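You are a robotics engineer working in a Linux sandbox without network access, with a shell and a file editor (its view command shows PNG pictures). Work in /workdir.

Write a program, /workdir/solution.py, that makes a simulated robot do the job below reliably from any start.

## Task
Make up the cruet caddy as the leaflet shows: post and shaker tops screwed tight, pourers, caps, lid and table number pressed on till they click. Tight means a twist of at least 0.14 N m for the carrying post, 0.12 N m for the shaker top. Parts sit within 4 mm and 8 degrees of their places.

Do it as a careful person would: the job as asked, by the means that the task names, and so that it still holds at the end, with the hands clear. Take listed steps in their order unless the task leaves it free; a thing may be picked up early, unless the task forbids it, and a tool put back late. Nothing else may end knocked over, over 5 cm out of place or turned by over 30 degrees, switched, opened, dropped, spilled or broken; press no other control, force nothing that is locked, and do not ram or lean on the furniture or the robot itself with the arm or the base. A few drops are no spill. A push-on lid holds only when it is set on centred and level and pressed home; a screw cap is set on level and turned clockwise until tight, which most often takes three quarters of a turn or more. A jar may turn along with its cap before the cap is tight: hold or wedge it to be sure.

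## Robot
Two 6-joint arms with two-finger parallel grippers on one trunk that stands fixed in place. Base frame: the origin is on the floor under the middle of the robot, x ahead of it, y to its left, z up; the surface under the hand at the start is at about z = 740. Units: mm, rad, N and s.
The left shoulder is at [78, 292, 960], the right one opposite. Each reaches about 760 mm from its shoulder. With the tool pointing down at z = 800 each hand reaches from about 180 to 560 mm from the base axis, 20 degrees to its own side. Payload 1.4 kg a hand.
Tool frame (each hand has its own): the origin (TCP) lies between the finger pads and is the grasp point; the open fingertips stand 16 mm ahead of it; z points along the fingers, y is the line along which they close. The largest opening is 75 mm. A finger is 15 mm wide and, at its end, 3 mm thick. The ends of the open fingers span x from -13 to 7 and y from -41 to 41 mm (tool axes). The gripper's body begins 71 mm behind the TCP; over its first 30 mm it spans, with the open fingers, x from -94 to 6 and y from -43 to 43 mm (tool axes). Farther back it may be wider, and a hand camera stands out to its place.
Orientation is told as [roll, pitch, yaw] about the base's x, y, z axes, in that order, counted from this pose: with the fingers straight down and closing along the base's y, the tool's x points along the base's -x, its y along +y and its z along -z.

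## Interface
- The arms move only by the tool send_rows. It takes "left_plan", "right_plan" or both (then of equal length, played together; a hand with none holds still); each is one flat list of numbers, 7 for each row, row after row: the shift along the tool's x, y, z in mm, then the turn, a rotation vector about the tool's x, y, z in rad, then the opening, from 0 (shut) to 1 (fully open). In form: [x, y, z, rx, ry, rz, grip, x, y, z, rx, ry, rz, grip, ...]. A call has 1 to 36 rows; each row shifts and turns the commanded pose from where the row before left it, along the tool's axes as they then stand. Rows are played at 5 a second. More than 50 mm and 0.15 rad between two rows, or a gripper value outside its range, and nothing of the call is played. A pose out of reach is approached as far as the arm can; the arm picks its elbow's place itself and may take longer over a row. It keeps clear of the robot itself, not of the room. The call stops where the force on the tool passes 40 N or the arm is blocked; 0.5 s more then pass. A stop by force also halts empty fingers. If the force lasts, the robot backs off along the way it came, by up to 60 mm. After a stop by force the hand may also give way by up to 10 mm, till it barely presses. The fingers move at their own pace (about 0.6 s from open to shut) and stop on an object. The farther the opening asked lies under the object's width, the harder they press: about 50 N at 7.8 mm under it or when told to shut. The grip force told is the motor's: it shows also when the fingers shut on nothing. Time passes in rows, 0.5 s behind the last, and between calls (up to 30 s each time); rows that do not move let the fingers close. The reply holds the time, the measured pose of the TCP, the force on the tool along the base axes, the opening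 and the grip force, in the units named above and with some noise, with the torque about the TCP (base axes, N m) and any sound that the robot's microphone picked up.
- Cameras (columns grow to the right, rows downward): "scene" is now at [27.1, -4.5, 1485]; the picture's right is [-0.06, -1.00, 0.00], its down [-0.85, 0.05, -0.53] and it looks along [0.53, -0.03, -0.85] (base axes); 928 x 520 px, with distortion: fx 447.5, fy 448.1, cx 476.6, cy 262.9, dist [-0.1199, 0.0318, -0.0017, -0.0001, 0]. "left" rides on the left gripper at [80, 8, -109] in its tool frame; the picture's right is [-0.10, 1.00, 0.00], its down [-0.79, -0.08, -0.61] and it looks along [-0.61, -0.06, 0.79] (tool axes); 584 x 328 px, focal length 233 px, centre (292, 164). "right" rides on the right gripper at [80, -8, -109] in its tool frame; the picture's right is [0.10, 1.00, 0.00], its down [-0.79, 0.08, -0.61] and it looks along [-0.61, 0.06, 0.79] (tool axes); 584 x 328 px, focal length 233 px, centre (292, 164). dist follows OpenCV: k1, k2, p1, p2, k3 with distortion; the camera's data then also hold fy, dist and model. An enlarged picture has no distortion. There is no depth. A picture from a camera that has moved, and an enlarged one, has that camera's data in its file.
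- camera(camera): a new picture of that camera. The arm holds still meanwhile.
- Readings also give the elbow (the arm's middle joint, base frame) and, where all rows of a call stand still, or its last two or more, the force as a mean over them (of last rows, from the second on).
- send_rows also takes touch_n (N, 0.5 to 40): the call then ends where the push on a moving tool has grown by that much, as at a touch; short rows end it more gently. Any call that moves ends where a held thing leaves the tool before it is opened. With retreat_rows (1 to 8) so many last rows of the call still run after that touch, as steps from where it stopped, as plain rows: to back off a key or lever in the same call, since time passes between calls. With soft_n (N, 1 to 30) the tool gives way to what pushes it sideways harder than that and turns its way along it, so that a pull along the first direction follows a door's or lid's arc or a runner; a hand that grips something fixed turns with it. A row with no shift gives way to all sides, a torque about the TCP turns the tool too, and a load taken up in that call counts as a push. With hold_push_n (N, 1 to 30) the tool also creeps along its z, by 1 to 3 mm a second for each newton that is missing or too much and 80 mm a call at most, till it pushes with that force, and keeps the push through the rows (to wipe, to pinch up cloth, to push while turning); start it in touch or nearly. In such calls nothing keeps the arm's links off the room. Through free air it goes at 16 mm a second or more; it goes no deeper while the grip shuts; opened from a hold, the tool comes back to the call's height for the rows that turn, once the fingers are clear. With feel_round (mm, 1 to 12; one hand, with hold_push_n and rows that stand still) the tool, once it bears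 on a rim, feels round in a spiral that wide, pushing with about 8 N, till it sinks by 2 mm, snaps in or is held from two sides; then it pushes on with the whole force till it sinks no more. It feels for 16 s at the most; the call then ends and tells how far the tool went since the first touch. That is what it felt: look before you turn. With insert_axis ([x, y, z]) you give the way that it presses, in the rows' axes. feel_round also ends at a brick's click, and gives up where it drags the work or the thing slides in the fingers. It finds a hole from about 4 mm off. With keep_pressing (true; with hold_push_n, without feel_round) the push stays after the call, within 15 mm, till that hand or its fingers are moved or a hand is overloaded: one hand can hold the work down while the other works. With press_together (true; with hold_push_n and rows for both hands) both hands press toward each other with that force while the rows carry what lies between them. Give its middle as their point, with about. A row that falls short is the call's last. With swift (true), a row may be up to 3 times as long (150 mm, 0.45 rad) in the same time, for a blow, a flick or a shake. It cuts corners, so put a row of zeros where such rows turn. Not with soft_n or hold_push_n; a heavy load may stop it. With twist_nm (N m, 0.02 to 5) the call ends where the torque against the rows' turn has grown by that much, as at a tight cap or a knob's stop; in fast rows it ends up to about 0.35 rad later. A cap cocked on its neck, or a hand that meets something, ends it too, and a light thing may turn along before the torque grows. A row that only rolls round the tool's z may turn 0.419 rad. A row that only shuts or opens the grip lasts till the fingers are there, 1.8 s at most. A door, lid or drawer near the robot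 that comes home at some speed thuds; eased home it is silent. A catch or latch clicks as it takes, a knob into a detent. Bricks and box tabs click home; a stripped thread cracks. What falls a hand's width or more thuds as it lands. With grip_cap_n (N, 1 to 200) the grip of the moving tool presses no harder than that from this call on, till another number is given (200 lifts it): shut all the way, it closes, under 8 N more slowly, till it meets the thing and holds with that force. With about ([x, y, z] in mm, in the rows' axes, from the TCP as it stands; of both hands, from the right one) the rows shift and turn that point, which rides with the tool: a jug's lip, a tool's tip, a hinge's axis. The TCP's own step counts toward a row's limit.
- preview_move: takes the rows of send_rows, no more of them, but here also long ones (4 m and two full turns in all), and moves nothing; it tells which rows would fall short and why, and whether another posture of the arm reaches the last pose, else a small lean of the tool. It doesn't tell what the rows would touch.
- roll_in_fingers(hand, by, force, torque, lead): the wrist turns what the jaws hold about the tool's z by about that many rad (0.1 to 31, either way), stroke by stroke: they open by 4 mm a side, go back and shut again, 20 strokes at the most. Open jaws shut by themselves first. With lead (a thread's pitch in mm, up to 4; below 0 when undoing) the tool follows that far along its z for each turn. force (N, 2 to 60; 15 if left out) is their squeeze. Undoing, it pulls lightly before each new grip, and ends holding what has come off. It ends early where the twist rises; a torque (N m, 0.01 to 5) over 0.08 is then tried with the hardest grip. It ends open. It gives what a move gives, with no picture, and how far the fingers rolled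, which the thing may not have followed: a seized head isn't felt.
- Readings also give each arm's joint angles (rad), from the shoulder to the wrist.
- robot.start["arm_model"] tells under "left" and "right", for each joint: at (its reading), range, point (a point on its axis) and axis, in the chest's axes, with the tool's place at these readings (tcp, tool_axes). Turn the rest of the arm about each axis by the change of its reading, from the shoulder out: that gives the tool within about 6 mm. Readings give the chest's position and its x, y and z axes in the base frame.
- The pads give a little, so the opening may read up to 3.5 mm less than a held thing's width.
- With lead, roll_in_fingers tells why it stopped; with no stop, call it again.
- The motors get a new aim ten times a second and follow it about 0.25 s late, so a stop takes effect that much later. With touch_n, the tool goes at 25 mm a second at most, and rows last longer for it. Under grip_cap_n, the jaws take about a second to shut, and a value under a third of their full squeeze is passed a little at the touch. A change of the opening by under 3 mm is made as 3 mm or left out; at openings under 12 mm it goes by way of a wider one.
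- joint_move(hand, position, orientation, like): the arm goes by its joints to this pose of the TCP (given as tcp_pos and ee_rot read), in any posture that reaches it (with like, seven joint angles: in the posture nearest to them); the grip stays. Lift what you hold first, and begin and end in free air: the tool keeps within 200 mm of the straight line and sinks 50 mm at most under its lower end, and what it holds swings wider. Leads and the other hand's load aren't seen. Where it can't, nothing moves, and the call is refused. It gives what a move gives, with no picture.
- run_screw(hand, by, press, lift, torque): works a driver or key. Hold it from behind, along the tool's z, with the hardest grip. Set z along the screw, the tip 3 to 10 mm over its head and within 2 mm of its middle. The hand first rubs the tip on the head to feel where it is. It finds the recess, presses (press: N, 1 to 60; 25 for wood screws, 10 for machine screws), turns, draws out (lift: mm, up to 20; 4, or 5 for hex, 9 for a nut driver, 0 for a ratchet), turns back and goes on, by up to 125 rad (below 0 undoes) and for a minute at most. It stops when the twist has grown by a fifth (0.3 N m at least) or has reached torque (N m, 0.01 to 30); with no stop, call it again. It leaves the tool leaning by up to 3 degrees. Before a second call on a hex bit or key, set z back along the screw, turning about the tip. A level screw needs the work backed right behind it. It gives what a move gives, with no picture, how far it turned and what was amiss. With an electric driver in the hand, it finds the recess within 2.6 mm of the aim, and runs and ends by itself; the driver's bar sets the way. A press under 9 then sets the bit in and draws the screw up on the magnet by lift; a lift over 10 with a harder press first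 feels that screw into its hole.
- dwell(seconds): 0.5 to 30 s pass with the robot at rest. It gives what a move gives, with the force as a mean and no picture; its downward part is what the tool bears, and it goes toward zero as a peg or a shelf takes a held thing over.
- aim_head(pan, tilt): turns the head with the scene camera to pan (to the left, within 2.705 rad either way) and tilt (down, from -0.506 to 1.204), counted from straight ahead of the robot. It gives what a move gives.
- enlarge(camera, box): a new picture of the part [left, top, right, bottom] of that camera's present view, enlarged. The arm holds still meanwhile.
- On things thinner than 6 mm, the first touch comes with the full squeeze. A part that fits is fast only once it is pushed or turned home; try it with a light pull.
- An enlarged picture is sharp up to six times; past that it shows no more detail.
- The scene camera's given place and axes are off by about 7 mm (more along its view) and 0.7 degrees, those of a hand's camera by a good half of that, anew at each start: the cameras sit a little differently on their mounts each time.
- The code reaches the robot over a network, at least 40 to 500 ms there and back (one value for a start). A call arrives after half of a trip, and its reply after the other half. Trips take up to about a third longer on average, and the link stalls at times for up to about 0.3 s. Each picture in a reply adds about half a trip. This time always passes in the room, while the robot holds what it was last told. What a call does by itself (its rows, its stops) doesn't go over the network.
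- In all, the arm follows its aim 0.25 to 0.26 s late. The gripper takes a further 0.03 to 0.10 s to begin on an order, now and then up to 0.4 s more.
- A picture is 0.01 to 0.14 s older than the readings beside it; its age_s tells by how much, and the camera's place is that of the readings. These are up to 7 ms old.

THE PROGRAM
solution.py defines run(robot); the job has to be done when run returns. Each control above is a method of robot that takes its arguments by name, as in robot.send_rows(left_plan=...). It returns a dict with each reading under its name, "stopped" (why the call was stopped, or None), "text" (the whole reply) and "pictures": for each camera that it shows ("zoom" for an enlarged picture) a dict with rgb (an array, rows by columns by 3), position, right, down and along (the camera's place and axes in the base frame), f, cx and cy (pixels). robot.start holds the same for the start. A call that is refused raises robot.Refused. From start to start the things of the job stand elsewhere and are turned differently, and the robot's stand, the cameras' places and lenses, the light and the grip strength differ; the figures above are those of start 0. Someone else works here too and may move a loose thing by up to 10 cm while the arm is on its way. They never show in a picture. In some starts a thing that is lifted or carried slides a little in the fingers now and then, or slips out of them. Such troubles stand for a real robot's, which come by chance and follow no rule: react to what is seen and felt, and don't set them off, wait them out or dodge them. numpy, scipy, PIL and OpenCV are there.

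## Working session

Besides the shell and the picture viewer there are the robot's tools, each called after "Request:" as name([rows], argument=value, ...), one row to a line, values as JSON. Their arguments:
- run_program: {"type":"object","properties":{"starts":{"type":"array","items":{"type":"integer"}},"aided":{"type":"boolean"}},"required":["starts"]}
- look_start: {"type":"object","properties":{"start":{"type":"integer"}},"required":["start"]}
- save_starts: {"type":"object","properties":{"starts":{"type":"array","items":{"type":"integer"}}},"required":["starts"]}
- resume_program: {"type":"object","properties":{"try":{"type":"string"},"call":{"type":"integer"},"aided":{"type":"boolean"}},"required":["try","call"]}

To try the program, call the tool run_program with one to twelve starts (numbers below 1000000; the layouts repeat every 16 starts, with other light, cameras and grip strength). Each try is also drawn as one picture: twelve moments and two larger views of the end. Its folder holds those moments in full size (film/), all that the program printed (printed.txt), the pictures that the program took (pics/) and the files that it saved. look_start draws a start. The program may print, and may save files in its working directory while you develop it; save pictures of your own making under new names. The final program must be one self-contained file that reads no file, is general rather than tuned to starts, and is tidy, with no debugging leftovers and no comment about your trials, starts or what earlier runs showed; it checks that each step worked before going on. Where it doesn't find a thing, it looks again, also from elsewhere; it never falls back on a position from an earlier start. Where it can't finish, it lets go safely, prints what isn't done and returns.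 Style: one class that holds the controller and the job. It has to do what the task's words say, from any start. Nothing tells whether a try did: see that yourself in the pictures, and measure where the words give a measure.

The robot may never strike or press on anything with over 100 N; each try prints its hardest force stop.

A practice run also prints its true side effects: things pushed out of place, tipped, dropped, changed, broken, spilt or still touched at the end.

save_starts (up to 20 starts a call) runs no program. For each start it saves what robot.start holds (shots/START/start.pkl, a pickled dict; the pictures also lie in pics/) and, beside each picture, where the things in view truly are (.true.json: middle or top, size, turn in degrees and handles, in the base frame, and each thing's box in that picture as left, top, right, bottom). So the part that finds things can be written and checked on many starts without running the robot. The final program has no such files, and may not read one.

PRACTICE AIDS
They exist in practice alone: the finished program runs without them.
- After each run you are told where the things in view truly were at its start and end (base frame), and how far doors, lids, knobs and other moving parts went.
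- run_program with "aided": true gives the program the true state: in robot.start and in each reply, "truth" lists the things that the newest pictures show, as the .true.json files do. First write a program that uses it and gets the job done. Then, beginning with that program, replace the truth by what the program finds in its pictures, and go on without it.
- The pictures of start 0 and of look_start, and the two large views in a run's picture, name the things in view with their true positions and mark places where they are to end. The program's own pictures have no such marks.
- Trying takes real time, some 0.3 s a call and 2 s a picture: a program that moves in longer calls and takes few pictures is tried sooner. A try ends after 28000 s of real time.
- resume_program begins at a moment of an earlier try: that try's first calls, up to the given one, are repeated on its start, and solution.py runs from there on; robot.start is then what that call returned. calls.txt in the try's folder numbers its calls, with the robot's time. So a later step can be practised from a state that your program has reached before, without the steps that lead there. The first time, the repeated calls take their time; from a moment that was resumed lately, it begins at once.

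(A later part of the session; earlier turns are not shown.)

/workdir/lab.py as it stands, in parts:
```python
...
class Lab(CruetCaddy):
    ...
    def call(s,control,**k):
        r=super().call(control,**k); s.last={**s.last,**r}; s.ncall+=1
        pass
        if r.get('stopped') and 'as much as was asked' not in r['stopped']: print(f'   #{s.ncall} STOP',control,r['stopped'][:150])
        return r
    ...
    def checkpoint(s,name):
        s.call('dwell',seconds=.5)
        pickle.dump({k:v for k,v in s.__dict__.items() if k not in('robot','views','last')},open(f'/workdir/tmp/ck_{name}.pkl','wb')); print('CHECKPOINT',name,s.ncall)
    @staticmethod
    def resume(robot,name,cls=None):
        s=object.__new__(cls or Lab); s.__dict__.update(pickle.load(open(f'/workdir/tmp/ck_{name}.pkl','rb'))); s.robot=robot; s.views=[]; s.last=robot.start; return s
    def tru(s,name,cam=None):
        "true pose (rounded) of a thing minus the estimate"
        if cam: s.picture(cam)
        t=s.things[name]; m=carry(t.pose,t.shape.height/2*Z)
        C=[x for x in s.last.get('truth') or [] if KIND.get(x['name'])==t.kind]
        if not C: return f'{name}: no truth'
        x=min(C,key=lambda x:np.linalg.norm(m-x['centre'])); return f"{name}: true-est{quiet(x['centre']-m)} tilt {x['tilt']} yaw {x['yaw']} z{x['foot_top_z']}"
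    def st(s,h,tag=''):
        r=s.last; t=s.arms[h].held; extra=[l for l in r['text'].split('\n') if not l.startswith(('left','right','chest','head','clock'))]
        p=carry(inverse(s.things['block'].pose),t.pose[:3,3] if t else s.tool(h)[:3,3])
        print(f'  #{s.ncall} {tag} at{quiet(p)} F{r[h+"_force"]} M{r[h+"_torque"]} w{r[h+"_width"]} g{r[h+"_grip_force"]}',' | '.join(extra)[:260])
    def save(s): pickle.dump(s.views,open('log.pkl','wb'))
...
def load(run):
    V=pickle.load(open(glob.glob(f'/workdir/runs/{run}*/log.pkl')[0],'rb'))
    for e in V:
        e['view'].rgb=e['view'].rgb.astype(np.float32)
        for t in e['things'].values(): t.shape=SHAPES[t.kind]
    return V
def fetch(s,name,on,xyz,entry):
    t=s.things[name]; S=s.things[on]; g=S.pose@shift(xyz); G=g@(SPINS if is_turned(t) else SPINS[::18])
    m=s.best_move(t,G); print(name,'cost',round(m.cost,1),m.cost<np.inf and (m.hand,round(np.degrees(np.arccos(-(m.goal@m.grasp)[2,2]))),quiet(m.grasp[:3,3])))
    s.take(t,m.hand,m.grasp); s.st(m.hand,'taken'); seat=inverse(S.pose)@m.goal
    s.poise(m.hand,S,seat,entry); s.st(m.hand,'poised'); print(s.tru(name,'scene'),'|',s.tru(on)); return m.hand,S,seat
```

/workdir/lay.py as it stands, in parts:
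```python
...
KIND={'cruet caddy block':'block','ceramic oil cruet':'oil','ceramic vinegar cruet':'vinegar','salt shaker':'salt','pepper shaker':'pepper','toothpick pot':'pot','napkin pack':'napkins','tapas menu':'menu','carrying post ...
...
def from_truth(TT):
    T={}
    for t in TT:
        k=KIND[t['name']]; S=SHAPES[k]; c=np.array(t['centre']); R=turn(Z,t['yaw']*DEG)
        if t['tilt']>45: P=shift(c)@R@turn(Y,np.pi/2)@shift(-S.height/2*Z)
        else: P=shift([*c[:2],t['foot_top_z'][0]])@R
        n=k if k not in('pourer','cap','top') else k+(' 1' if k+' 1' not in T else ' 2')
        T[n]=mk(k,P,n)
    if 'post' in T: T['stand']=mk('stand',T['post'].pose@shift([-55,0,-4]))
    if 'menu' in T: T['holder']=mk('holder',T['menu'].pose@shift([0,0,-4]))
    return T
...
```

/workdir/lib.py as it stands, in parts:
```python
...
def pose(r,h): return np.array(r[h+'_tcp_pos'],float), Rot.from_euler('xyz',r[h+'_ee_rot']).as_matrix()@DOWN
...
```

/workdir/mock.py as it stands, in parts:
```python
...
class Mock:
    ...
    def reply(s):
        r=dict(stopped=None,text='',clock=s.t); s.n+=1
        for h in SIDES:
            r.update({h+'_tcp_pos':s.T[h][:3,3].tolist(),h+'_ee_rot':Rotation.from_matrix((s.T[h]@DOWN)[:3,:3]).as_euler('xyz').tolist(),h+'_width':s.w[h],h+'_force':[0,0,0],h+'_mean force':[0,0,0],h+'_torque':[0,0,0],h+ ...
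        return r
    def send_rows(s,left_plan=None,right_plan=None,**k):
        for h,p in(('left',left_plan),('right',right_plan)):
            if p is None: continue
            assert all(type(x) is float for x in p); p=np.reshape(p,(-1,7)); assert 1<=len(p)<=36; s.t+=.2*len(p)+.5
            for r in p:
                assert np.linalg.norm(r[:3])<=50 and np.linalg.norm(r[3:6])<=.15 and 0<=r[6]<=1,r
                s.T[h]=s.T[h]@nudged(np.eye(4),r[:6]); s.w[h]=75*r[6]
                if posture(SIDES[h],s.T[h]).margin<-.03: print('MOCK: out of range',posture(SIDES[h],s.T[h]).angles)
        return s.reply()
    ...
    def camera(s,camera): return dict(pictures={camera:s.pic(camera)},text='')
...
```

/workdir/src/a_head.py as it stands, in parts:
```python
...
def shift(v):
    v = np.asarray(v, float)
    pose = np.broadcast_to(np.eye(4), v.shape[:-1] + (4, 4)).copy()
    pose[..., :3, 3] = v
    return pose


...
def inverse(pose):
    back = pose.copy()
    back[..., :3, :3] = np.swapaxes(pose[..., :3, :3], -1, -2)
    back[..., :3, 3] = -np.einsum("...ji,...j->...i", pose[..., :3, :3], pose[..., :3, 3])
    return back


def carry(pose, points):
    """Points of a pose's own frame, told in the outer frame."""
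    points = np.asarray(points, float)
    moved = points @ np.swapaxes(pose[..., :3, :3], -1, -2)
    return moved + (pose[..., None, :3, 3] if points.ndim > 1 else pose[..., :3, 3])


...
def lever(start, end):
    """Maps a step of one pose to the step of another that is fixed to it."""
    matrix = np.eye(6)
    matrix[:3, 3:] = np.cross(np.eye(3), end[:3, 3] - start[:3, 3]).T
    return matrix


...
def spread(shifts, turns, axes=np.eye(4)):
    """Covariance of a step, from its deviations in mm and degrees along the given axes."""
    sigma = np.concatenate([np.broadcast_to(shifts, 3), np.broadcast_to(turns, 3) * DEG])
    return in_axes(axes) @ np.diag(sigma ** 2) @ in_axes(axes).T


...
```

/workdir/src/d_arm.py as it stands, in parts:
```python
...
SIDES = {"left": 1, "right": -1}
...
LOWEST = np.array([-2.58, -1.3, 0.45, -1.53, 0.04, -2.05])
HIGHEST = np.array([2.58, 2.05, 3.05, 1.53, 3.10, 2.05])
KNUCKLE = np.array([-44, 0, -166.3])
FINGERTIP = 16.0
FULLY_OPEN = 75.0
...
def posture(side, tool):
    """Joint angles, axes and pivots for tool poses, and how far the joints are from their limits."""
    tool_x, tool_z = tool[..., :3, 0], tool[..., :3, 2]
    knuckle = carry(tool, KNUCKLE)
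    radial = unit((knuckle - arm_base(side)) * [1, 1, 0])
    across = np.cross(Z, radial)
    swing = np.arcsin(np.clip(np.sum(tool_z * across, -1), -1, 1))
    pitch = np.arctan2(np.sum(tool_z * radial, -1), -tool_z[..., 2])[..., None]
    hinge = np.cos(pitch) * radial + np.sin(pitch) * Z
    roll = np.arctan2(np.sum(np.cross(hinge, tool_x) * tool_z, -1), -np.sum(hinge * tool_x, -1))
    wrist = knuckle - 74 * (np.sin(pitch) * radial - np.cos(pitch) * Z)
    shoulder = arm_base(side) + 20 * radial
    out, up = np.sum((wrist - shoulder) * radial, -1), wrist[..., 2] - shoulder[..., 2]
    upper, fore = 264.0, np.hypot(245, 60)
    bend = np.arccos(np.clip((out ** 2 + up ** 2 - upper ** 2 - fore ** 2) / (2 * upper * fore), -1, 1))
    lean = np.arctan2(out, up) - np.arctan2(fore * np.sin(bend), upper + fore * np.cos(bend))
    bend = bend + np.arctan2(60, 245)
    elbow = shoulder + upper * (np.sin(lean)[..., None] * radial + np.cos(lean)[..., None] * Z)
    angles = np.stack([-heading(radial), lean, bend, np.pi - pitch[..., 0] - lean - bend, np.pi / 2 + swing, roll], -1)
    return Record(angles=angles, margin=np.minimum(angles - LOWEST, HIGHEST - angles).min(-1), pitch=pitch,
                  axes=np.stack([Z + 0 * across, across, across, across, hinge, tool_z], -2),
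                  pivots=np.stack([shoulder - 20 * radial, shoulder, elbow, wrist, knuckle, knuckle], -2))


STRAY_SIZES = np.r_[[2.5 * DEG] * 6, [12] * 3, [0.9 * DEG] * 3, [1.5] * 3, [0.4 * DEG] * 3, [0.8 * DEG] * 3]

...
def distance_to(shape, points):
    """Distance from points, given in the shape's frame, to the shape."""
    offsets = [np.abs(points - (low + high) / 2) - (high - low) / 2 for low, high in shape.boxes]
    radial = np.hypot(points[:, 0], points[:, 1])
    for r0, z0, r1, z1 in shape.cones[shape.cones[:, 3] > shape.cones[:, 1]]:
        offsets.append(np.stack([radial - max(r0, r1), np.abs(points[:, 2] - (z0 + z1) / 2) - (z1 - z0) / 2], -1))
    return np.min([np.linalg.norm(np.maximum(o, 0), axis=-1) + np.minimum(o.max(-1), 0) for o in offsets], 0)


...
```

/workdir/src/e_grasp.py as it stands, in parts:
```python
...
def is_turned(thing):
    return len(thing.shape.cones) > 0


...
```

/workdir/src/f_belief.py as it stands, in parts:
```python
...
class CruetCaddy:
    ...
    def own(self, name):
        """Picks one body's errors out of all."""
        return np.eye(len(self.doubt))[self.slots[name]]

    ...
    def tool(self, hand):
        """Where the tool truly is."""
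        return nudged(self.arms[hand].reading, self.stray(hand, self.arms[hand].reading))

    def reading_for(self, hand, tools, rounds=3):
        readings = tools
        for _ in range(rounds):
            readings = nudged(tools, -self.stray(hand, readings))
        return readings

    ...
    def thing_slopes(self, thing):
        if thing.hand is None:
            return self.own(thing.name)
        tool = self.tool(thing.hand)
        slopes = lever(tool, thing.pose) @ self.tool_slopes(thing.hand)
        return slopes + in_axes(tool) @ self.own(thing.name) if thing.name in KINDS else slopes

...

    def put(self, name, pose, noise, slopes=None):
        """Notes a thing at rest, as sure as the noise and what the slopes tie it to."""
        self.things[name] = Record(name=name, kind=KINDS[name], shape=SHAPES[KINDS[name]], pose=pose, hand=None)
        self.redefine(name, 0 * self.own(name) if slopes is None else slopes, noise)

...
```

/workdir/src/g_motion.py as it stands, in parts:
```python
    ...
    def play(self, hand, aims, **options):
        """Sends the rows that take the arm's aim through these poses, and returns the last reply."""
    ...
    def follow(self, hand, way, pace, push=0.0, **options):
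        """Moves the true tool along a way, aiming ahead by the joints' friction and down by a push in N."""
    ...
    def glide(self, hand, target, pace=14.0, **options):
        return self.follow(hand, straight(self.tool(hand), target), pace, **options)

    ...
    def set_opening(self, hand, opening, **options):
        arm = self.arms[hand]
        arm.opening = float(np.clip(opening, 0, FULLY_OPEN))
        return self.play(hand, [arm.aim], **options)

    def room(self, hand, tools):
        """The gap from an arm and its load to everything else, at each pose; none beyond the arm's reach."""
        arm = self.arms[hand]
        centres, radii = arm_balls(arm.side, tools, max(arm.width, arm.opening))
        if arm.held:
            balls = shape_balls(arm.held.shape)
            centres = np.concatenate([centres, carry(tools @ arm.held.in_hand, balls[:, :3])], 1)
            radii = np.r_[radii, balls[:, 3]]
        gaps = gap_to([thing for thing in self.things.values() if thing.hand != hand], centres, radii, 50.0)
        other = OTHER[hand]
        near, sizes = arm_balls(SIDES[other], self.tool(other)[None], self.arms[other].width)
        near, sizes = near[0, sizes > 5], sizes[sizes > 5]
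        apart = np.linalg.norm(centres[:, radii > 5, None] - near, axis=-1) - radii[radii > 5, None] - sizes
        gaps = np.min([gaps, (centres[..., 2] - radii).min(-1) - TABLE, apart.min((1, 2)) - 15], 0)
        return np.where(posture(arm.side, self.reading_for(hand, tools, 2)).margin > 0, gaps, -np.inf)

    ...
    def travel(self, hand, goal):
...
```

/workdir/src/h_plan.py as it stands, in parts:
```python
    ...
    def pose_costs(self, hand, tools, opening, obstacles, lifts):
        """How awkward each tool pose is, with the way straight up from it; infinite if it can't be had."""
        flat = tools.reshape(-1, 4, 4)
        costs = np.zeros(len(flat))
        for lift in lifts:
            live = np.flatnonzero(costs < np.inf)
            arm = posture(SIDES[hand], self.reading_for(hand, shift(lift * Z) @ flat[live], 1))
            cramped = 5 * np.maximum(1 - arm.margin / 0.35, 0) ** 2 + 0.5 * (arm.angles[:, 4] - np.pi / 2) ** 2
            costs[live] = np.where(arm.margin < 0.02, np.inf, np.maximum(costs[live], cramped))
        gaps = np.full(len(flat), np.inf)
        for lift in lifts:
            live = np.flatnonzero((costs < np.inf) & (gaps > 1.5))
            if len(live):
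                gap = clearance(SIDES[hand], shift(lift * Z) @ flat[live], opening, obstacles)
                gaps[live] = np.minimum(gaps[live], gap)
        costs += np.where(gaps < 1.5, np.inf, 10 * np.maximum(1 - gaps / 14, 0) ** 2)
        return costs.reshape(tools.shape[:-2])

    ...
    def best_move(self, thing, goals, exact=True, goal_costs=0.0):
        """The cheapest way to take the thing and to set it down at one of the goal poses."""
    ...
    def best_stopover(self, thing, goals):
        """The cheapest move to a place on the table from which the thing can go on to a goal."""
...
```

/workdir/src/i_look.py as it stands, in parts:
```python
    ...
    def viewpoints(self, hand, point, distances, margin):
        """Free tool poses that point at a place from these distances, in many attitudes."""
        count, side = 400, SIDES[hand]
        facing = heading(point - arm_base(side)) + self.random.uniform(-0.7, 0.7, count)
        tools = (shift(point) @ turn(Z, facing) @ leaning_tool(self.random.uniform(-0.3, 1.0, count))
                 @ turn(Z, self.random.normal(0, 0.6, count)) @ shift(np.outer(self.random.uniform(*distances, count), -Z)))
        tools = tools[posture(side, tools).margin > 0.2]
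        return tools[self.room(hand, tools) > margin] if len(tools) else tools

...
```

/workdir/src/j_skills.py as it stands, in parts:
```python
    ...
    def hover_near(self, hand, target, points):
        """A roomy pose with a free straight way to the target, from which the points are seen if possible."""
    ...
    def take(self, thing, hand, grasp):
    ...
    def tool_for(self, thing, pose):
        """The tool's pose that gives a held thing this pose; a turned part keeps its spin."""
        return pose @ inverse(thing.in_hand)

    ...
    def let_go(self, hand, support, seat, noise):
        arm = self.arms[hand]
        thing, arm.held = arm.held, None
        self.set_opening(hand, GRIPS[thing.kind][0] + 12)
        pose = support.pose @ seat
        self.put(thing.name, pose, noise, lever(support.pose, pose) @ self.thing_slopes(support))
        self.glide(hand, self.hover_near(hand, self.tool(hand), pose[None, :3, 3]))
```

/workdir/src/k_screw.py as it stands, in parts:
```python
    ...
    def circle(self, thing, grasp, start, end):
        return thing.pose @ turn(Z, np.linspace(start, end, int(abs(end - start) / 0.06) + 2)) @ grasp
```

```bash
cd /workdir && python3 - <<'EOF'
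import re
def sub(f,a,b,n=1):
    s=open(f).read(); assert a in s,(f,a); open(f,'w').write(s.replace(a,b) if n==0 else s.replace(a,b,n))
sub('src/d_arm.py','''    """Joint angles, axes and pivots for tool poses, and how far the joints are from their limits."""''','''    """Joint angles, axes and pivots for tool poses."""''')
sub('src/d_arm.py','''Record(angles=angles, margin=np.minimum(angles - LOWEST, HIGHEST - angles).min(-1), pitch=pitch,
                  axes=''','''Record(angles=angles, axes=''')
sub('src/d_arm.py','''STRAY_SIZES =''','''def signed_distance(offsets):
    """Distance to a box or a cylinder, from how far a point lies beyond each pair of its faces."""
    return np.linalg.norm(np.maximum(offsets, 0), axis=-1) + np.minimum(offsets.max(-1), 0)


def leeway(side, readings):
    """How far the joints are from their limits, or the hand from the robot's body at 100 mm a rad."""
    angles = posture(side, readings).angles
    x, y, z = np.moveaxis(carry(readings, HAND_CORNERS[:, :3]), -1, 0)
    trunk = signed_distance(np.stack([x - 150, np.abs(y) - 430, z - 870], -1))
    base = signed_distance(np.stack([np.hypot(x - 60, y - 300 * side) - 60, z - 1040], -1))
    gap = (np.minimum(trunk, base) - HAND_CORNERS[:, 3]).min(-1)
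    return np.minimum(np.minimum(angles - LOWEST, HIGHEST - angles).min(-1), gap / 100)


STRAY_SIZES =''')
sub('src/d_arm.py','''FINGERTIP = 16.0''','''HAND_CORNERS = np.array([(x, y, -76, 47) for x in (-81, -7) for y in (-33, 33)]
                        + [(0, -35, 8, 34), (0, 35, 8, 34), (85, 0, -122, 41), (*KNUCKLE, 59)])
FINGERTIP = 16.0''')
sub('src/d_arm.py','''np.min([np.linalg.norm(np.maximum(o, 0), axis=-1) + np.minimum(o.max(-1), 0) for o in offsets], 0)''','''np.min([signed_distance(offset) for offset in offsets], 0)''')
sub('src/g_motion.py','posture(arm.side, self.reading_for(hand, tools, 2)).margin > 0','leeway(arm.side, self.reading_for(hand, tools, 2)) > 0')
sub('src/h_plan.py','''            arm = posture(SIDES[hand], self.reading_for(hand, shift(lift * Z) @ flat[live], 1))
            cramped = 5 * np.maximum(1 - arm.margin / 0.35, 0) ** 2 + 0.5 * (arm.angles[:, 4] - np.pi / 2) ** 2
            costs[live] = np.where(arm.margin < 0.02,''','''            readings = self.reading_for(hand, shift(lift * Z) @ flat[live], 1)
            margin, sway = leeway(SIDES[hand], readings), posture(SIDES[hand], readings).angles[:, 4] - np.pi / 2
            cramped = 5 * np.maximum(1 - margin / 0.35, 0) ** 2 + 0.5 * sway ** 2
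            costs[live] = np.where(margin < 0.02,''')
sub('src/i_look.py','posture(side, tools).margin > 0.2','leeway(side, tools) > 0.2')
sub('mock.py','posture(SIDES[h],s.T[h]).margin<-.03','leeway(SIDES[h],s.T[h])<-.03')
sub('lay.py',"        k=KIND[t['name']]","        if t['name'] not in KIND: continue\n        k=KIND[t['name']]")
open('ed.py','w').write('''def sub(f,a,b,n=1):
    f='/workdir/'+f; s=open(f).read(); assert a in s,(f,a); open(f,'w').write(s.replace(a,b) if n==0 else s.replace(a,b,n))
''')
EOF
grep -n "\.pitch" src/*.py
cat > solution.py <<'EOF'
import sys; sys.path.insert(0,'/workdir')
from lab import *
def pressing(s,h,name,n,step=3):
    r=s.glide(h,shift(-1*Z)@s.tool(h),3); r=s.glide(h,shift(-30*Z)@s.tool(h),3,touch_n=8); s.st(h,'touch'); print(s.tru(name,'scene'))
    for k in range(n):
        r=s.play(h,[shift(-step*Z)@s.arms[h].aim]); s.st(h,'push'); print('    ',[k for k in r if 'sound' in k],s.tru(name,'scene'))
def run(robot):
    s=Lab.resume(robot,'tight'); h='left'; a=s.arms[h]; B=s.things['block']; t=s.things['post']; s.verbose=False
    try:
        g=inverse(t.pose)@s.tool(h); s.follow(h,s.circle(t,g,0,-.4),4,push=15,twist_nm=.35); s.set_opening(h,45)
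        s.put('post',B.pose@shift([0,8,30]),spread(.1,.1),lever(B.pose,B.pose@shift([0,8,30]))@s.thing_slopes(B))
        s.glide(h,s.hover_near(h,s.tool(h),t.pose[None,:3,3]))
        h,S,seat=fetch(s,'number','post',[0,0,138],10); s.checkpoint('number')
        pressing(s,h,'number',4)
        s.let_go(h,S,seat,spread(.2,.2)); print(s.tru('number','scene')); s.checkpoint('numbered')
    finally: s.save(); print(s.ncall,s.last['clock'])
EOF
```

```text
(no output)
```

Request:
resume_program(try="017_start0", call=136, aided=true)

```text
start 0: the program ran to its end; ended at 306 s after 43 calls; force stops 0; side effects: none; picture: runs/022_start0/film.png
truly, at the start (base frame, mm): cruet caddy block middle [440.0, 117.0, 761.0], turned -3.0 degrees; ceramic oil cruet middle [513.0, 350.0, 796.0], turned -136.0 degrees; ceramic vinegar cruet middle [651.0, 146.0, 796.0], turned 83.0 degrees; salt shaker middle [507.0, 520.0, 771.0], turned -100.0 degrees; pepper shaker middle [668.0, 269.0, 771.0], turned -124.0 degrees; toothpick pot middle [326.0, 256.0, 774.0], turned 72.0 degrees; napkin pack middle [679.0, 76.0, 782.0], turned -168.0 degrees; tapas menu middle [675.0, -120.0, 806.0], turned -117.0 degrees; carrying post middle [557.0, -383.0, 818.0], turned -91.0 degrees; table number middle [333.0, -435.0, 752.0], turned 167.0 degrees; steel pourer middle [480.0, -51.0, 751.0], turned -61.0 degrees; pourer cap middle [489.0, -239.0, 747.0], turned 79.0 degrees; steel pourer middle [662.0, -255.0, 751.0], turned 69.0 degrees; pourer cap middle [344.0, -281.0, 747.0], turned 25.0 degrees; shaker top middle [517.0, 242.0, 749.0], turned -98.0 degrees; shaker top middle [339.0, 440.0, 749.0], turned 41.0 degrees
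truly, at the end (base frame, mm): cruet caddy block middle [439.0, 117.0, 761.0], turned -2.0 degrees; ceramic oil cruet middle [513.0, 350.0, 796.0], turned -136.0 degrees; ceramic vinegar cruet middle [651.0, 146.0, 796.0], turned 83.0 degrees; salt shaker middle [507.0, 520.0, 771.0], turned -100.0 degrees; pepper shaker middle [668.0, 269.0, 771.0], turned -124.0 degrees; toothpick pot middle [326.0, 256.0, 774.0], turned 72.0 degrees; napkin pack middle [679.0, 76.0, 782.0], turned -168.0 degrees; tapas menu middle [675.0, -120.0, 806.0], turned -117.0 degrees; carrying post middle [440.0, 125.0, 844.0], turned -33.0 degrees; table number middle [535.0, 318.0, 756.0], turned -163.0 degrees; steel pourer middle [480.0, -51.0, 751.0], turned -61.0 degrees; shaker top middle [517.0, 242.0, 749.0], turned -98.0 degrees; shaker top middle [339.0, 440.0, 749.0], turned 41.0 degrees; toothpick pot lid middle [539.0, 455.0, 755.0], turned 6.0 degrees; card foot middle [675.0, -120.0, 750.0], turned -117.0 degrees
   #137 STOP send_rows stopped in row 11 (left hand): the torque grew by the amount asked; the commanded pose is now the measured one
number cost 2.8 ('right', 40, '[ 3.9 -2.2 21.4]')
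  #148 taken at[ -80.  -556.4   31.1] F[-0.3, 0.7, -3.7] M[-0.03, -0.05, -0.04] w30.7 g50.1 
  #162 poised at[ -0.1   8.3 182.9] F[-4.7, -5.4, -2.0] M[0.03, -0.01, 0.1] w30.7 g50.1 
number: true-est[-0.2  0.5  0.8] tilt 0 yaw -103.0 z[923.0, 948.0] | post: true-est[-0.3 -0.2 -0. ] tilt 0 yaw -33.0 z[770.0, 918.0]
CHECKPOINT number 164
  #166 touch at[  1.5  10.6 184.4] F[-3.4, -5.8, -1.9] M[0.0, -0.01, -0.01] w30.7 g49.9 stopped in row 3 (right hand): the force on the tool changed by as much as was asked; the commanded pose now lies on the row's line, as far along as the tool got
number: true-est[-0.8  0.4  0.3] tilt 1 yaw -103.0 z[925.0, 950.0]
  #168 push at[  1.8  10.1 179.6] F[5.6, 4.9, 1.3] M[-0.04, 0.06, 0.03] w30.7 g50.0 
     [] number: true-est[-1.1  1.   0.1] tilt 1 yaw -103.0 z[919.0, 945.0]
  #170 push at[  2.3  10.1 177.9] F[5.1, 4.6, 4.1] M[-0.03, 0.08, 0.01] w30.7 g50.3 
     [] number: true-est[-1.6  1.   0.8] tilt 1 yaw -103.0 z[918.0, 944.0]
  #172 push at[  1.9  10.9 177.5] F[2.2, 3.0, 4.9] M[-0.09, 0.06, -0.01] w30.7 g50.3 
     [] number: true-est[-1.1  0.3  1.2] tilt 2 yaw -103.0 z[918.0, 944.0]
  #174 push at[  2.3  10.9 176.6] F[0.1, 0.9, 7.0] M[-0.09, 0.1, 0.02] w30.7 g49.8 
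     [] number: true-est[-0.5  0.4  2.1] tilt 2 yaw -103.0 z[918.0, 944.0]
number: true-est[  94.7  192.7 -164.3] tilt 90 yaw -163.0 z[734.0, 778.0]
CHECKPOINT numbered 179
179 306.3
```

```bash
cd /workdir && cat > solution.py <<'EOF'
import sys; sys.path.insert(0,'/workdir')
from lab import *
def run(robot):
    s=Lab.resume(robot,'number'); h='right'; a=s.arms[h]; B=s.things['block']; t=a.held; s.verbose=False
    try:
        s.play(h,[shift([1.5,2,-4])@a.aim]); s.st(h,'near'); print(s.tru('number','scene'))
        ax=(-s.reading_for(h,s.tool(h))[2,:3]); ax=(-s.tool(h)[2,:3]).tolist()
        r=s.play(h,[a.aim]*5,hold_push_n=20,feel_round=4,insert_axis=ax); s.st(h,'felt'); print({k:v for k,v in r.items() if not k.startswith(('left','right_j','right_e','chest','head','truth','pic','text'))}); print(s.tru('number','scene'),s.tru('block'))
        s.let_go(h,s.things['post'],shift(138*Z),spread(.2,.2)); print(s.tru('number','scene')); s.checkpoint('numbered')
    finally: s.save(); print(s.ncall,s.last['clock'])
EOF
```

```text
(no output)
```

Request:
resume_program(try="022_start0", call=164, aided=true)

```text
start 0: the program ran to its end; ended at 310 s after 8 calls; force stops 0; side effects: none; picture: runs/023_start0/film.png
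truly, at the start (base frame, mm): cruet caddy block middle [440.0, 117.0, 761.0], turned -3.0 degrees; ceramic oil cruet middle [513.0, 350.0, 796.0], turned -136.0 degrees; ceramic vinegar cruet middle [651.0, 146.0, 796.0], turned 83.0 degrees; salt shaker middle [507.0, 520.0, 771.0], turned -100.0 degrees; pepper shaker middle [668.0, 269.0, 771.0], turned -124.0 degrees; toothpick pot middle [326.0, 256.0, 774.0], turned 72.0 degrees; napkin pack middle [679.0, 76.0, 782.0], turned -168.0 degrees; tapas menu middle [675.0, -120.0, 806.0], turned -117.0 degrees; carrying post middle [557.0, -383.0, 818.0], turned -91.0 degrees; table number middle [333.0, -435.0, 752.0], turned 167.0 degrees; steel pourer middle [480.0, -51.0, 751.0], turned -61.0 degrees; pourer cap middle [489.0, -239.0, 747.0], turned 79.0 degrees; steel pourer middle [662.0, -255.0, 751.0], turned 69.0 degrees; pourer cap middle [344.0, -281.0, 747.0], turned 25.0 degrees; shaker top middle [517.0, 242.0, 749.0], turned -98.0 degrees; shaker top middle [339.0, 440.0, 749.0], turned 41.0 degrees
truly, at the end (base frame, mm): cruet caddy block middle [440.0, 117.0, 761.0], turned -2.0 degrees; ceramic oil cruet middle [513.0, 350.0, 796.0], turned -136.0 degrees; ceramic vinegar cruet middle [651.0, 146.0, 796.0], turned 83.0 degrees; salt shaker middle [507.0, 520.0, 771.0], turned -100.0 degrees; pepper shaker middle [668.0, 269.0, 771.0], turned -124.0 degrees; toothpick pot middle [326.0, 256.0, 774.0], turned 72.0 degrees; napkin pack middle [679.0, 76.0, 782.0], turned -168.0 degrees; tapas menu middle [675.0, -120.0, 806.0], turned -117.0 degrees; carrying post middle [440.0, 125.0, 844.0], turned -33.0 degrees; table number middle [440.0, 125.0, 919.0], turned -103.0 degrees; steel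 pourer middle [480.0, -51.0, 751.0], turned -61.0 degrees; pourer cap middle [489.0, -239.0, 747.0], turned 79.0 degrees; pourer cap middle [344.0, -281.0, 747.0], turned 25.0 degrees; shaker top middle [517.0, 242.0, 749.0], turned -98.0 degrees; shaker top middle [339.0, 440.0, 749.0], turned 41.0 degrees; toothpick pot lid middle [539.0, 455.0, 755.0], turned 6.0 degrees
  #165 near at[  1.3  10.9 181.2] F[-5.8, -5.1, -1.4] M[0.01, 0.01, 0.05] w30.7 g49.7 
number: true-est[-0.7  0.1  0.5] tilt 1 yaw -103.0 z[922.0, 947.0]
   #167 STOP send_rows stopped in row 5 (right hand): it sank and bears again, or is held from two sides; the commanded pose is now the measured one
  #167 felt at[  3.6   7.7 164.6] F[-6.3, -6.5, 0.6] M[0.16, -0.22, -0.03] w30.7 g49.9 the right tool went since the first touch: [-0.4, -1.6, -11.1] | heard: snap | stopped in row 5 (right hand): it sank and bears again, or is held from two sides; the commanded pose is now the measured one
{'stopped': 'stopped in row 5 (right hand): it sank and bears again, or is held from two sides; the commanded pose is now the measured one', 'clock': 306.2, 'right_tcp_pos': [451.8, 116.7, 918.9], 'right_force': [-6.3, -6.5, 0.6], 'right_mean force': [-1.91, -2.42, 9.32], 'right_torque': [0.16, -0.22, -0.03], 'right_width': 30.7, 'right_grip_force': 49.9, "right joints allow a turn about the tool's z of": [2.094, -1.92], 'the right tool went since the first touch': [-0.4, -1.6, -11.1], 'heard': 'snap', 'stopped in row 5 (right hand)': 'it sank and bears again, or is held from two sides; the commanded pose is now the measured one'}
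number: true-est[-3.4  0.9  2.1] tilt 1 yaw -103.0 z[906.0, 931.0] block: true-est[ 0.  -0.2  6. ] tilt 0 yaw -2.0 z[740.0, 782.0]
number: true-est[-0.3 -0.3 -1.3] tilt 0 yaw -103.0 z[906.0, 931.0]
CHECKPOINT numbered 172
172 310.4
```

```bash
cd /workdir
cat >> lab.py <<'EOF'
def feel(s,h,name,push,wide=4):
    a=s.arms[h]; r=s.play(h,[a.aim]*2,hold_push_n=push,feel_round=wide,insert_axis=(-s.tool(h)[2,:3]).tolist()); s.st(h,'felt'); print('    ',r[h+'_mean force'],s.tru(name,'scene'),'|',s.tru('block')[:40]); return r
def stop_over(s,name,on,xyz):
    t=s.things[name]; g=s.things[on].pose@shift(xyz); G=g@(SPINS if is_turned(t) else SPINS[::18]); m=s.best_move(t,G)
    if m.cost<6: return
    m2=s.best_stopover(t,G); print(name,'stopover',m.cost,m2.cost)
    if m2.cost>m.cost: return
    h=m2.hand; s.take(t,h,m2.grasp); s.st(h,'taken'); T=s.tool_for(t,m2.goal); s.travel(h,shift(30*Z)@T); s.glide(h,shift(5*Z)@T); s.glide(h,shift(-8*Z)@T,4,touch_n=8); s.st(h,'down')
    P=t.pose.copy(); s.arms[h].held=None; s.set_opening(h,GRIPS[t.kind][0]+14); m2.goal[:2,3]=P[:2,3]; s.put(name,m2.goal,spread([3,3,.1],[.1,.1,4])); s.glide(h,s.hover_near(h,s.tool(h),P[None,:3,3])); print(s.tru(name,'scene'))
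EOF
python3 - <<'EOF'
import sys; sys.path.insert(0,'/workdir')
from ed import sub
sub('lab.py',"if r.get('stopped') and 'as much as was asked' not in r['stopped']:","if r.get('stopped') and not any(x in r['stopped'] for x in('as much as was asked','it sank and','amount asked')):")
sub('lab.py',"' | '.join(extra)[:260]","' | '.join(extra).split('; the comm')[0][:200]")
sub('lab.py',"def stop_over(s,name,on,xyz):","def stop_over(s,name,on,xyz,limit=6):")
sub('lab.py',"if m.cost<6:","if m.cost<limit:")
EOF
cat > solution.py <<'EOF'
import sys; sys.path.insert(0,'/workdir')
from lab import *
import traceback
def run(robot):
    s=Lab.resume(robot,'numbered'); s.verbose=False
    try:
        for name,xyz,entry in [('menu',[57.6,61,10],20),('napkins',[-58.4,61,10],20),('oil',[-75,8,10],20),('vinegar',[75,8,10],20)]:
            if name in('oil','vinegar'): stop_over(s,name,'block',xyz)
            h,S,seat=fetch(s,name,'block',xyz,entry); s.checkpoint(name)
            feel(s,h,name,8); s.let_go(h,S,seat,spread(.5,.5)); print(s.tru(name,'scene'))
        s.checkpoint('cruets')
    finally: s.save(); print(s.ncall,s.last['clock'])
EOF
```

```text
(no output)
```

Request:
resume_program(try="023_start0", call=172, aided=true)

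```text
start 0: the program ran to its end; ended at 556 s after 137 calls; force stops 0; side effects: none; picture: runs/024_start0/film.png
truly, at the start (base frame, mm): cruet caddy block middle [440.0, 117.0, 761.0], turned -3.0 degrees; ceramic oil cruet middle [513.0, 350.0, 796.0], turned -136.0 degrees; ceramic vinegar cruet middle [651.0, 146.0, 796.0], turned 83.0 degrees; salt shaker middle [507.0, 520.0, 771.0], turned -100.0 degrees; pepper shaker middle [668.0, 269.0, 771.0], turned -124.0 degrees; toothpick pot middle [326.0, 256.0, 774.0], turned 72.0 degrees; napkin pack middle [679.0, 76.0, 782.0], turned -168.0 degrees; tapas menu middle [675.0, -120.0, 806.0], turned -117.0 degrees; carrying post middle [557.0, -383.0, 818.0], turned -91.0 degrees; table number middle [333.0, -435.0, 752.0], turned 167.0 degrees; steel pourer middle [480.0, -51.0, 751.0], turned -61.0 degrees; pourer cap middle [489.0, -239.0, 747.0], turned 79.0 degrees; steel pourer middle [662.0, -255.0, 751.0], turned 69.0 degrees; pourer cap middle [344.0, -281.0, 747.0], turned 25.0 degrees; shaker top middle [517.0, 242.0, 749.0], turned -98.0 degrees; shaker top middle [339.0, 440.0, 749.0], turned 41.0 degrees
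truly, at the end (base frame, mm): cruet caddy block middle [437.0, 117.0, 761.0], turned -2.0 degrees; ceramic oil cruet middle [364.0, 127.0, 808.0], turned -162.0 degrees; ceramic vinegar cruet middle [514.0, 121.0, 808.0], turned 67.0 degrees; salt shaker middle [507.0, 520.0, 771.0], turned -100.0 degrees; pepper shaker middle [668.0, 269.0, 771.0], turned -124.0 degrees; toothpick pot middle [326.0, 256.0, 774.0], turned 72.0 degrees; napkin pack middle [380.0, 180.0, 794.0], turned 176.0 degrees; tapas menu middle [498.0, 176.0, 814.0], turned 178.0 degrees; carrying post middle [438.0, 125.0, 844.0], turned -32.0 degrees; table number middle [438.0, 125.0, 919.0], turned -102.0 degrees; steel pourer middle [480.0, -51.0, 751.0], turned -61.0 degrees; pourer cap middle [489.0, -239.0, 747.0], turned 79.0 degrees; steel pourer middle [662.0, -255.0, 751.0], turned 69.0 degrees; pourer cap middle [344.0, -281.0, 747.0], turned 25.0 degrees; shaker top middle [517.0, 242.0, 749.0], turned -98.0 degrees; card foot middle [673.0, -119.0, 750.0], turned -116.0 degrees
5 taken at[241.9 -29.3  30.8] F[6.5, -2.5, -1.8] M[-0.05, -0.01, 0.02] w20.4 g49.9 
  #229 poised at[-58.7  61.1  34.9] F[-1.0, -0.2, 0.0] M[-0.04, 0.03, 0.04] w20.4 g50.1 
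napkins: true-est[-2.2 -1.3  0.6] tilt 2 yaw 177.0 z[775.0, 862.0] | block: true-est[ 0.3 -0.3  6. ] tilt 0 yaw -2.0 z[740.0, 782.0]
CHECKPOINT napkins 231
  #232 felt at[-48.8  56.5   6.5] F[-1.4, 4.2, 16.5] M[0.27, 0.39, 0.04] w20.4 g50.1 the left tool went since the first touch: [-1.9, 1.0, -2.1]
     [-1.77, 1.82, 9.35] napkins: true-est[-6.3  1.9  6.7] tilt 2 yaw 178.0 z[752.0, 838.0] | block: true-est[-2.7 -0.3  6. ] tilt 0 y
napkins: true-est[-4.4 -1.   1.5] tilt 0 yaw 176.0 z[752.0, 837.0]
oil cost 0.0 ('left', 0, '[ 0. -0. 62.]')
  #245 taken at[ 63.9 236.   28.6] F[4.1, -0.4, -3.1] M[0.04, -0.03, 0.0] w47.9 g50.2 
  #260 poised at[-74.9   8.9  33.8] F[-3.5, 3.8, -1.3] M[0.02, 0.02, -0.01] w47.9 g50.2 
oil: true-est[-2.  -3.  -0.8] tilt 0 yaw -162.0 z[773.0, 886.0] | block: true-est[-2.3 -0.   6. ] tilt 0 yaw -2.0 z[740.0, 782.0]
CHECKPOINT oil 262
  #263 felt at[-74.6  11.1  12.1] F[-0.5, 0.4, 10.4] M[-0.22, 0.21, -0.1] w47.9 g50.0 the left tool went since the first touch: [-0.4, 0.1, 0.2]
     [-1.56, -0.24, 8.24] oil: true-est[-2.1 -4.3 -0.2] tilt 1 yaw -162.0 z[752.0, 865.0] | block: true-est[-2.3 -0.   6. ] tilt 0 y
oil: true-est[-1.1 -1.7  1.9] tilt 0 yaw -162.0 z[752.0, 864.0]
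vinegar stopover inf 2.4061513769430327
  #275 taken at[206.3  40.4  25.9] F[0.6, -1.0, -3.3] M[-0.02, -0.06, -0.01] w47.9 g49.9 
  #278 down at[-22.7 222.2  -0.3] F[-0.7, -0.5, 0.4] M[0.01, 0.05, 0.01] w47.9 g49.9 stopped in row 6 (left hand): the force on the tool changed by as much as was asked
vinegar: true-est[ 0.7  0.1 -0. ] tilt 0 yaw 123.0 z[740.0, 852.0]
vinegar cost 1.0 ('left', 10, '[ 0.2  0.3 62. ]')
  #289 taken at[-18.7 221.3  30.5] F[0.2, 1.3, -3.5] M[0.01, -0.08, -0.02] w47.9 g50.0 
  #301 poised at[75.2  7.6 34. ] F[6.3, -2.9, -2.1] M[0.0, 0.0, 0.02] w47.9 g49.7 
vinegar: true-est[-0.6 -1.5 -1. ] tilt 0 yaw 68.0 z[772.0, 885.0] | block: true-est[-2.2  0.   6. ] tilt 0 yaw -2.0 z[740.0, 782.0]
CHECKPOINT vinegar 303
  #304 felt at[74.6  9.8 11.3] F[-7.2, 2.3, 6.0] M[-0.08, -0.07, 0.06] w47.9 g50.4 the left tool went since the first touch: [0.2, -0.4, 0.2]
     [-1.18, 0.7, 7.83] vinegar: true-est[-0.6 -3.   0.7] tilt 1 yaw 67.0 z[752.0, 865.0] | block: true-est[-2.2  0.   6. ] tilt 0 y
vinegar: true-est[-0.6 -0.7  2. ] tilt 0 yaw 67.0 z[752.0, 864.0]
CHECKPOINT cruets 309
309 556.3
```

```bash
cd /workdir && head -12 runs/024_start0/printed.txt | cut -c1-300; ./py -c "
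from lab import *
V=load('024'); print([(e['n'],e['view'].camera[0]) for e in V if 200<e['n']<265])"
```

```text
menu cost 8.0 ('right', 75, '[ 31.9  -0.  108.5]')
  #183 taken at[ 245.8 -224.9   33.7] F[6.6, 0.6, -1.7] M[-0.01, -0.03, 0.02] w3.1 g50.1 
  #197 poised at[57.6 61.5 34.1] F[0.0, 0.4, 0.8] M[-0.06, 0.0, -0.03] w3.1 g49.7 
menu: true-est[0.7 0.3 1.5] tilt 0 yaw 178.0 z[776.0, 901.0] | block: true-est[ 0.  -0.2  6. ] tilt 0 yaw -2.0 z[740.0, 782.0]
CHECKPOINT menu 199
  #200 felt at[64.3 63.4  9. ] F[0.5, 2.2, 9.8] M[-0.18, 0.33, -0.04] w3.1 g49.7 the right tool went since the first touch: [0.9, -1.5, -0.7]
     [-1.13, -2.09, 9.34] menu: true-est[-1.7 -1.3  2.8] tilt 2 yaw 178.0 z[752.0, 877.0] | block: true-est[ 0.  -0.2  6. ] tilt 0 y
menu: true-est[0.6 0.6 1.6] tilt 0 yaw 178.0 z[752.0, 877.0]
napkins cost 3.5 ('left', 60, '[ 1.7 -0.  71. ]')
  #215 taken at[241.9 -29.3  30.8] F[6.5, -2.5, -1.8] M[-0.05, -0.01, 0.02] w20.4 g49.9 
  #229 poised at[-58.7  61.1  34.9] F[-1.0, -0.2, 0.0] M[-0.04, 0.03, 0.04] w20.4 g50.1 
napkins: true-est[-2.2 -1.3  0.6] tilt 2 yaw 177.0 z[775.0, 862.0] | block: true-est[ 0.3 -0.3  6. ] tilt 0 yaw -2.0 z[740.0, 782.0]
[(201, 's'), (204, 's'), (207, 'l'), (208, 'l'), (210, 'l'), (217, 'l'), (218, 'l'), (219, 's'), (226, 'l'), (227, 'l'), (228, 's'), (230, 's'), (233, 's'), (236, 's'), (238, 'l'), (239, 'l'), (241, 'l'), (247, 'l'), (248, 'l'), (249, 's'), (256, 'l'), (257, 'l'), (258, 's'), (261, 's'), (264, 's')]
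```

```bash
cd /workdir
python3 - <<'EOF'
import sys; sys.path.insert(0,'/workdir')
from ed import sub
sub('src/f_belief.py','''    def put(self, name, pose, noise, slopes=None):''','''    def stack_on(self, base):
        """A thing and all that rests on it."""
        return [base] + [thing for other in self.things.values() if getattr(other, "support", None) == base.name
                         for thing in self.stack_on(other)]

    def jostle(self, base, noise):
        """A thing may have moved by this noise, with all that rests on it."""
        slopes = sum(self.own(thing.name).T @ lever(base.pose, thing.pose) for thing in self.stack_on(base))
        self.doubt += slopes @ noise @ slopes.T

    def put(self, name, pose, noise, slopes=None):''')
sub('src/j_skills.py','''        self.glide(hand, self.hover_near(hand, self.tool(hand), pose[None, :3, 3]))''','''        self.things[thing.name].support = support.name
        self.jostle(self.things["block"], spread([1.5, 1.5, 0], [0, 0, 0.6]))
        self.glide(hand, self.hover_near(hand, self.tool(hand), pose[None, :3, 3]))''')
EOF
cat > solution.py <<'EOF'
import sys; sys.path.insert(0,'/workdir')
from lab import *
import traceback
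def run(robot):
    s=Lab.resume(robot,'cruets'); s.verbose=False; B=s.things['block']
    for n in('post','menu','napkins','oil','vinegar'): s.things[n].support='block'
    s.things['number'].support='post'
    for n in('menu','napkins','oil','vinegar'): s.things[n].pose=shift(2*Z)@s.things[n].pose
    s.jostle(B,spread([3,3,0],[0,0,1]))
    try:
        for name,on,xyz,entry in [('pourer 1','oil',[0,0,101.5],11),('pourer 2','vinegar',[0,0,101.5],11),('cap 1','pourer 1',[0,0,37],14),('cap 2','pourer 2',[0,0,37],14)]:
            stop_over(s,name,on,xyz)
            h,S,seat=fetch(s,name,on,xyz,entry); s.checkpoint(name)
            feel(s,h,name,20); s.let_go(h,S,seat,spread(.5,.5)); print(s.tru(name,'scene'))
        s.checkpoint('caps')
    finally: s.save(); print(s.ncall,s.last['clock'])
EOF
```

```text
(no output)
```

Request:
resume_program(try="024_start0", call=309, aided=true)

```text
start 0: the program ran to its end; ended at 791 s after 145 calls; force stops 0; side effects: cruet pourer1 is still touched; picture: runs/025_start0/film.png
truly, at the start (base frame, mm): cruet caddy block middle [440.0, 117.0, 761.0], turned -3.0 degrees; ceramic oil cruet middle [513.0, 350.0, 796.0], turned -136.0 degrees; ceramic vinegar cruet middle [651.0, 146.0, 796.0], turned 83.0 degrees; salt shaker middle [507.0, 520.0, 771.0], turned -100.0 degrees; pepper shaker middle [668.0, 269.0, 771.0], turned -124.0 degrees; toothpick pot middle [326.0, 256.0, 774.0], turned 72.0 degrees; napkin pack middle [679.0, 76.0, 782.0], turned -168.0 degrees; tapas menu middle [675.0, -120.0, 806.0], turned -117.0 degrees; carrying post middle [557.0, -383.0, 818.0], turned -91.0 degrees; table number middle [333.0, -435.0, 752.0], turned 167.0 degrees; steel pourer middle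 [480.0, -51.0, 751.0], turned -61.0 degrees; pourer cap middle [489.0, -239.0, 747.0], turned 79.0 degrees; steel pourer middle [662.0, -255.0, 751.0], turned 69.0 degrees; pourer cap middle [344.0, -281.0, 747.0], turned 25.0 degrees; shaker top middle [517.0, 242.0, 749.0], turned -98.0 degrees; shaker top middle [339.0, 440.0, 749.0], turned 41.0 degrees
truly, at the end (base frame, mm): cruet caddy block middle [438.0, 117.0, 761.0], turned -2.0 degrees; ceramic oil cruet middle [338.0, 101.0, 795.0], turned -174.0 degrees; ceramic vinegar cruet middle [516.0, 123.0, 809.0], turned 69.0 degrees; salt shaker middle [507.0, 520.0, 771.0], turned -100.0 degrees; pepper shaker middle [668.0, 269.0, 771.0], turned -124.0 degrees; toothpick pot middle [326.0, 256.0, 774.0], turned 72.0 degrees; napkin pack middle [381.0, 180.0, 794.0], turned 176.0 degrees; tapas menu middle [499.0, 177.0, 814.0], turned 178.0 degrees; carrying post middle [438.0, 125.0, 844.0], turned -32.0 degrees; table number middle [438.0, 125.0, 919.0], turned -102.0 degrees; steel pourer middle [304.0, 40.0, 808.0], turned -38.0 degrees; pourer cap middle [404.0, 160.0, 779.0], turned 37.0 degrees; steel pourer middle [511.0, 116.0, 882.0], turned -70.0 degrees; pourer cap middle [630.0, 228.0, 747.0], turned 147.0 degrees; shaker top middle [517.0, 242.0, 749.0], turned -98.0 degrees; shaker top middle [339.0, 440.0, 749.0], turned 41.0 degrees
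wn at[ -61.5 -182.8    8.9] F[-3.0, -1.2, 2.8] M[-0.03, -0.03, 0.03] w22.5 g50.2 stopped in row 6 (right hand): the force on the tool changed by as much as was asked
pourer 2: true-est[3.9 3.2 0. ] tilt 90 yaw 4.0 z[735.0, 767.0]
pourer 2 cost 4.8 ('right', 90, '[-8.5  0.  16. ]')
  #366 taken at[ -59.9 -183.1   40.6] F[0.1, 0.8, -1.9] M[0.0, -0.04, -0.04] w22.3 g51.3 
  #383 poised at[ 76.2   8.2 127.9] F[2.4, 2.4, -2.6] M[-0.07, -0.01, 0.05] w22.3 g49.5 
pourer 2: true-est[-2.8 -0.5  5.9] tilt 13 yaw -78.0 z[871.0, 928.0] | vinegar: true-est[ 1.1 -0.2 -0.2] tilt 0 yaw 67.0 z[752.0, 864.0]
CHECKPOINT pourer 2 385
  #386 felt at[ 82.3   4.5 107. ] F[0.4, 1.0, 7.8] M[-0.01, -0.09, 0.02] w22.3 g49.1 the right tool went since the first touch: [-0.8, -4.3, -3.3]
     [-1.25, -0.47, 7.74] pourer 2: true-est[-5.7  1.5 12.1] tilt 18 yaw -80.0 z[855.0, 913.0] | block: true-est[0.8 0.9 6. ] tilt 0 yaw 
pourer 2: true-est[-14.  -25.2   5.1] tilt 23 yaw -82.0 z[856.0, 912.0]
cap 1 cost 3.7 ('right', 80, '[-11.3   0.    9.6]')
  #402 taken at[  59.2 -360.7   38.3] F[4.5, 1.4, -2.0] M[0.07, 0.0, -0.04] w13.0 g50.0 
  #414 poised at[-75.1   7.4 168.2] F[2.4, 1.6, -1.8] M[0.03, 0.01, -0.01] w13.0 g50.6 
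cap 1: true-est[-0.4 -0.3  0.8] tilt 0 yaw -108.0 z[909.0, 928.0] | pourer 1: true-est[-26.7 -36.   -1.6] tilt 23 yaw -83.0 z[847.0, 907.0]
CHECKPOINT cap 1 416
  #417 felt at[-68.    6.8 124. ] F[-0.7, -3.0, 5.9] M[-0.15, 0.14, 0.07] w13.0 g50.1 the right tool went since the first touch: [3.1, -2.6, -3.4]
     [-0.87, -1.03, 6.08] cap 1: true-est[ 1.1 -0.9  4. ] tilt 6 yaw -108.0 z[867.0, 887.0] | block: true-est[0.8 0.8 6. ] tilt 0 yaw 
cap 1: true-est[  41.4   34.1 -120.4] tilt 180 yaw 37.0 z[770.0, 788.0]
cap 2 cost 1.8 ('right', 90, '[-10.5  -0.    9. ]')
  #431 taken at[ -84.4 -407.3   37.3] F[0.6, 0.4, -1.4] M[0.0, -0.01, -0.01] w13.4 g49.7 
  #446 poised at[ 76.6   6.4 167.4] F[3.1, 1.8, -1.6] M[-0.04, 0.06, 0.02] w13.4 g50.0 
cap 2: true-est[ 0.1 -0.7  1.6] tilt 0 yaw -123.0 z[909.0, 927.0] | pourer 2: true-est[-12.9 -20.    6.1] tilt 22 yaw -82.0 z[856.0, 913.0]
CHECKPOINT cap 2 448
  #449 felt at[ 86.7   8.  158.5] F[-4.6, -1.1, 12.7] M[-0.15, 0.22, -0.06] w13.4 g50.1 the right tool went since the first touch: [4.1, 0.7, -0.6]
     [-2.38, -0.25, 9.76] cap 2: true-est[-3.6  2.4  8.7] tilt 14 yaw -121.0 z[905.0, 927.0] | block: true-est[ 0.9 -1.4  6. ] tilt 0 y
cap 2: true-est[-110.    38.5 -120.7] tilt 180 yaw 37.0 z[770.0, 788.0]
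CHECKPOINT caps 454
454 791.0
```

```bash
cd /workdir && head -11 runs/025_start0/printed.txt | cut -c1-260; ./py -c "
from lab import *
V=load('025'); print([(e['n'],e['view'].camera[0]) for e in V if e['n']<390])"
```

```text
pourer 1 cost 5.1 ('right', 80, '[-9.3  0.  16.6]')
  #319 taken at[  37.4 -145.8   42.7] F[5.9, 1.7, -0.8] M[0.05, -0.02, -0.03] w21.4 g50.1 
  #331 poised at[-74.7   7.  128.7] F[-0.2, 1.6, -0.2] M[-0.06, -0.01, 0.0] w21.4 g50.1 
pourer 1: true-est[-0.  -1.1  1.1] tilt 1 yaw -122.0 z[869.0, 920.0] | oil: true-est[ 1.  -0.2  0. ] tilt 0 yaw -162.0 z[752.0, 864.0]
CHECKPOINT pourer 1 333
  #334 felt at[-67.3  10.9 107. ] F[-1.5, 0.5, 12.6] M[-0.27, 0.25, -0.02] w21.4 g50.4 the right tool went since the first touch: [1.1, 0.2, -1.7]
     [-2.38, -1.83, 9.35] pourer 1: true-est[-1.5  3.4  7.3] tilt 2 yaw -121.0 z[853.0, 905.0] | block: true-est[0.6 0.4 6. ] tilt 0 yaw 
pourer 1: true-est[-24.9 -37.   -1.7] tilt 23 yaw -118.0 z[849.0, 905.0]
pourer 2 stopover inf 8.609413558362764
  #351 taken at[ 225.1 -383.8   40.5] F[1.8, -0.6, -1.7] M[-0.01, -0.02, 0.01] w22.5 g49.5 
  #354 down at[ -61.5 -182.8    8.9] F[-3.0, -1.2, 2.8] M[-0.03, -0.03, 0.03] w22.5 g50.2 stopped in row 6 (right hand): the force on the tool changed by as much as was asked
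[(312, 'r'), (313, 'r'), (315, 'r'), (321, 'r'), (322, 'r'), (323, 's'), (326, 'r'), (327, 'r'), (328, 's'), (332, 's'), (335, 's'), (338, 's'), (340, 'r'), (341, 'r'), (343, 'r'), (357, 's'), (359, 'r'), (360, 'r'), (362, 'r'), (368, 'r'), (369, 'r'), (370, 's'), (378, 'r'), (379, 'r'), (380, 's'), (384, 's'), (387, 's')]
```

```bash
cd /workdir && K=1.1 C=2 ./py show.py 025 327:pourer_1,oil 328: 335: 338: 362:pourer_2 379:pourer_2 && sed -n 333,339p runs/025_start0/calls.txt | tr '\n' ';'
```

```text
327 pourer 1 90 0.74 0.2 [-0.2 -0.2 -0.2 -0.2  0.2 -0. ]
327 oil 88 0.85 4.7 [ 0.6 -1.2  0.4 -0.1  0.1 -0. ]
362 pourer 2 211 0.34 2.2 [-1.3 -0.9 -0.5 -0.  -0.   5.2]
379 pourer 2 82 0.44 10.9 [-0.7 -1.3  5.8 -0.2 -1.5  0. ]
333 587.0 s dwell;334 606.4 s send_rows;335 606.5 s camera;336 607.5 s send_rows;337 609.7 s send_rows;338 609.8 s camera;339 615.5 s send_rows;
```

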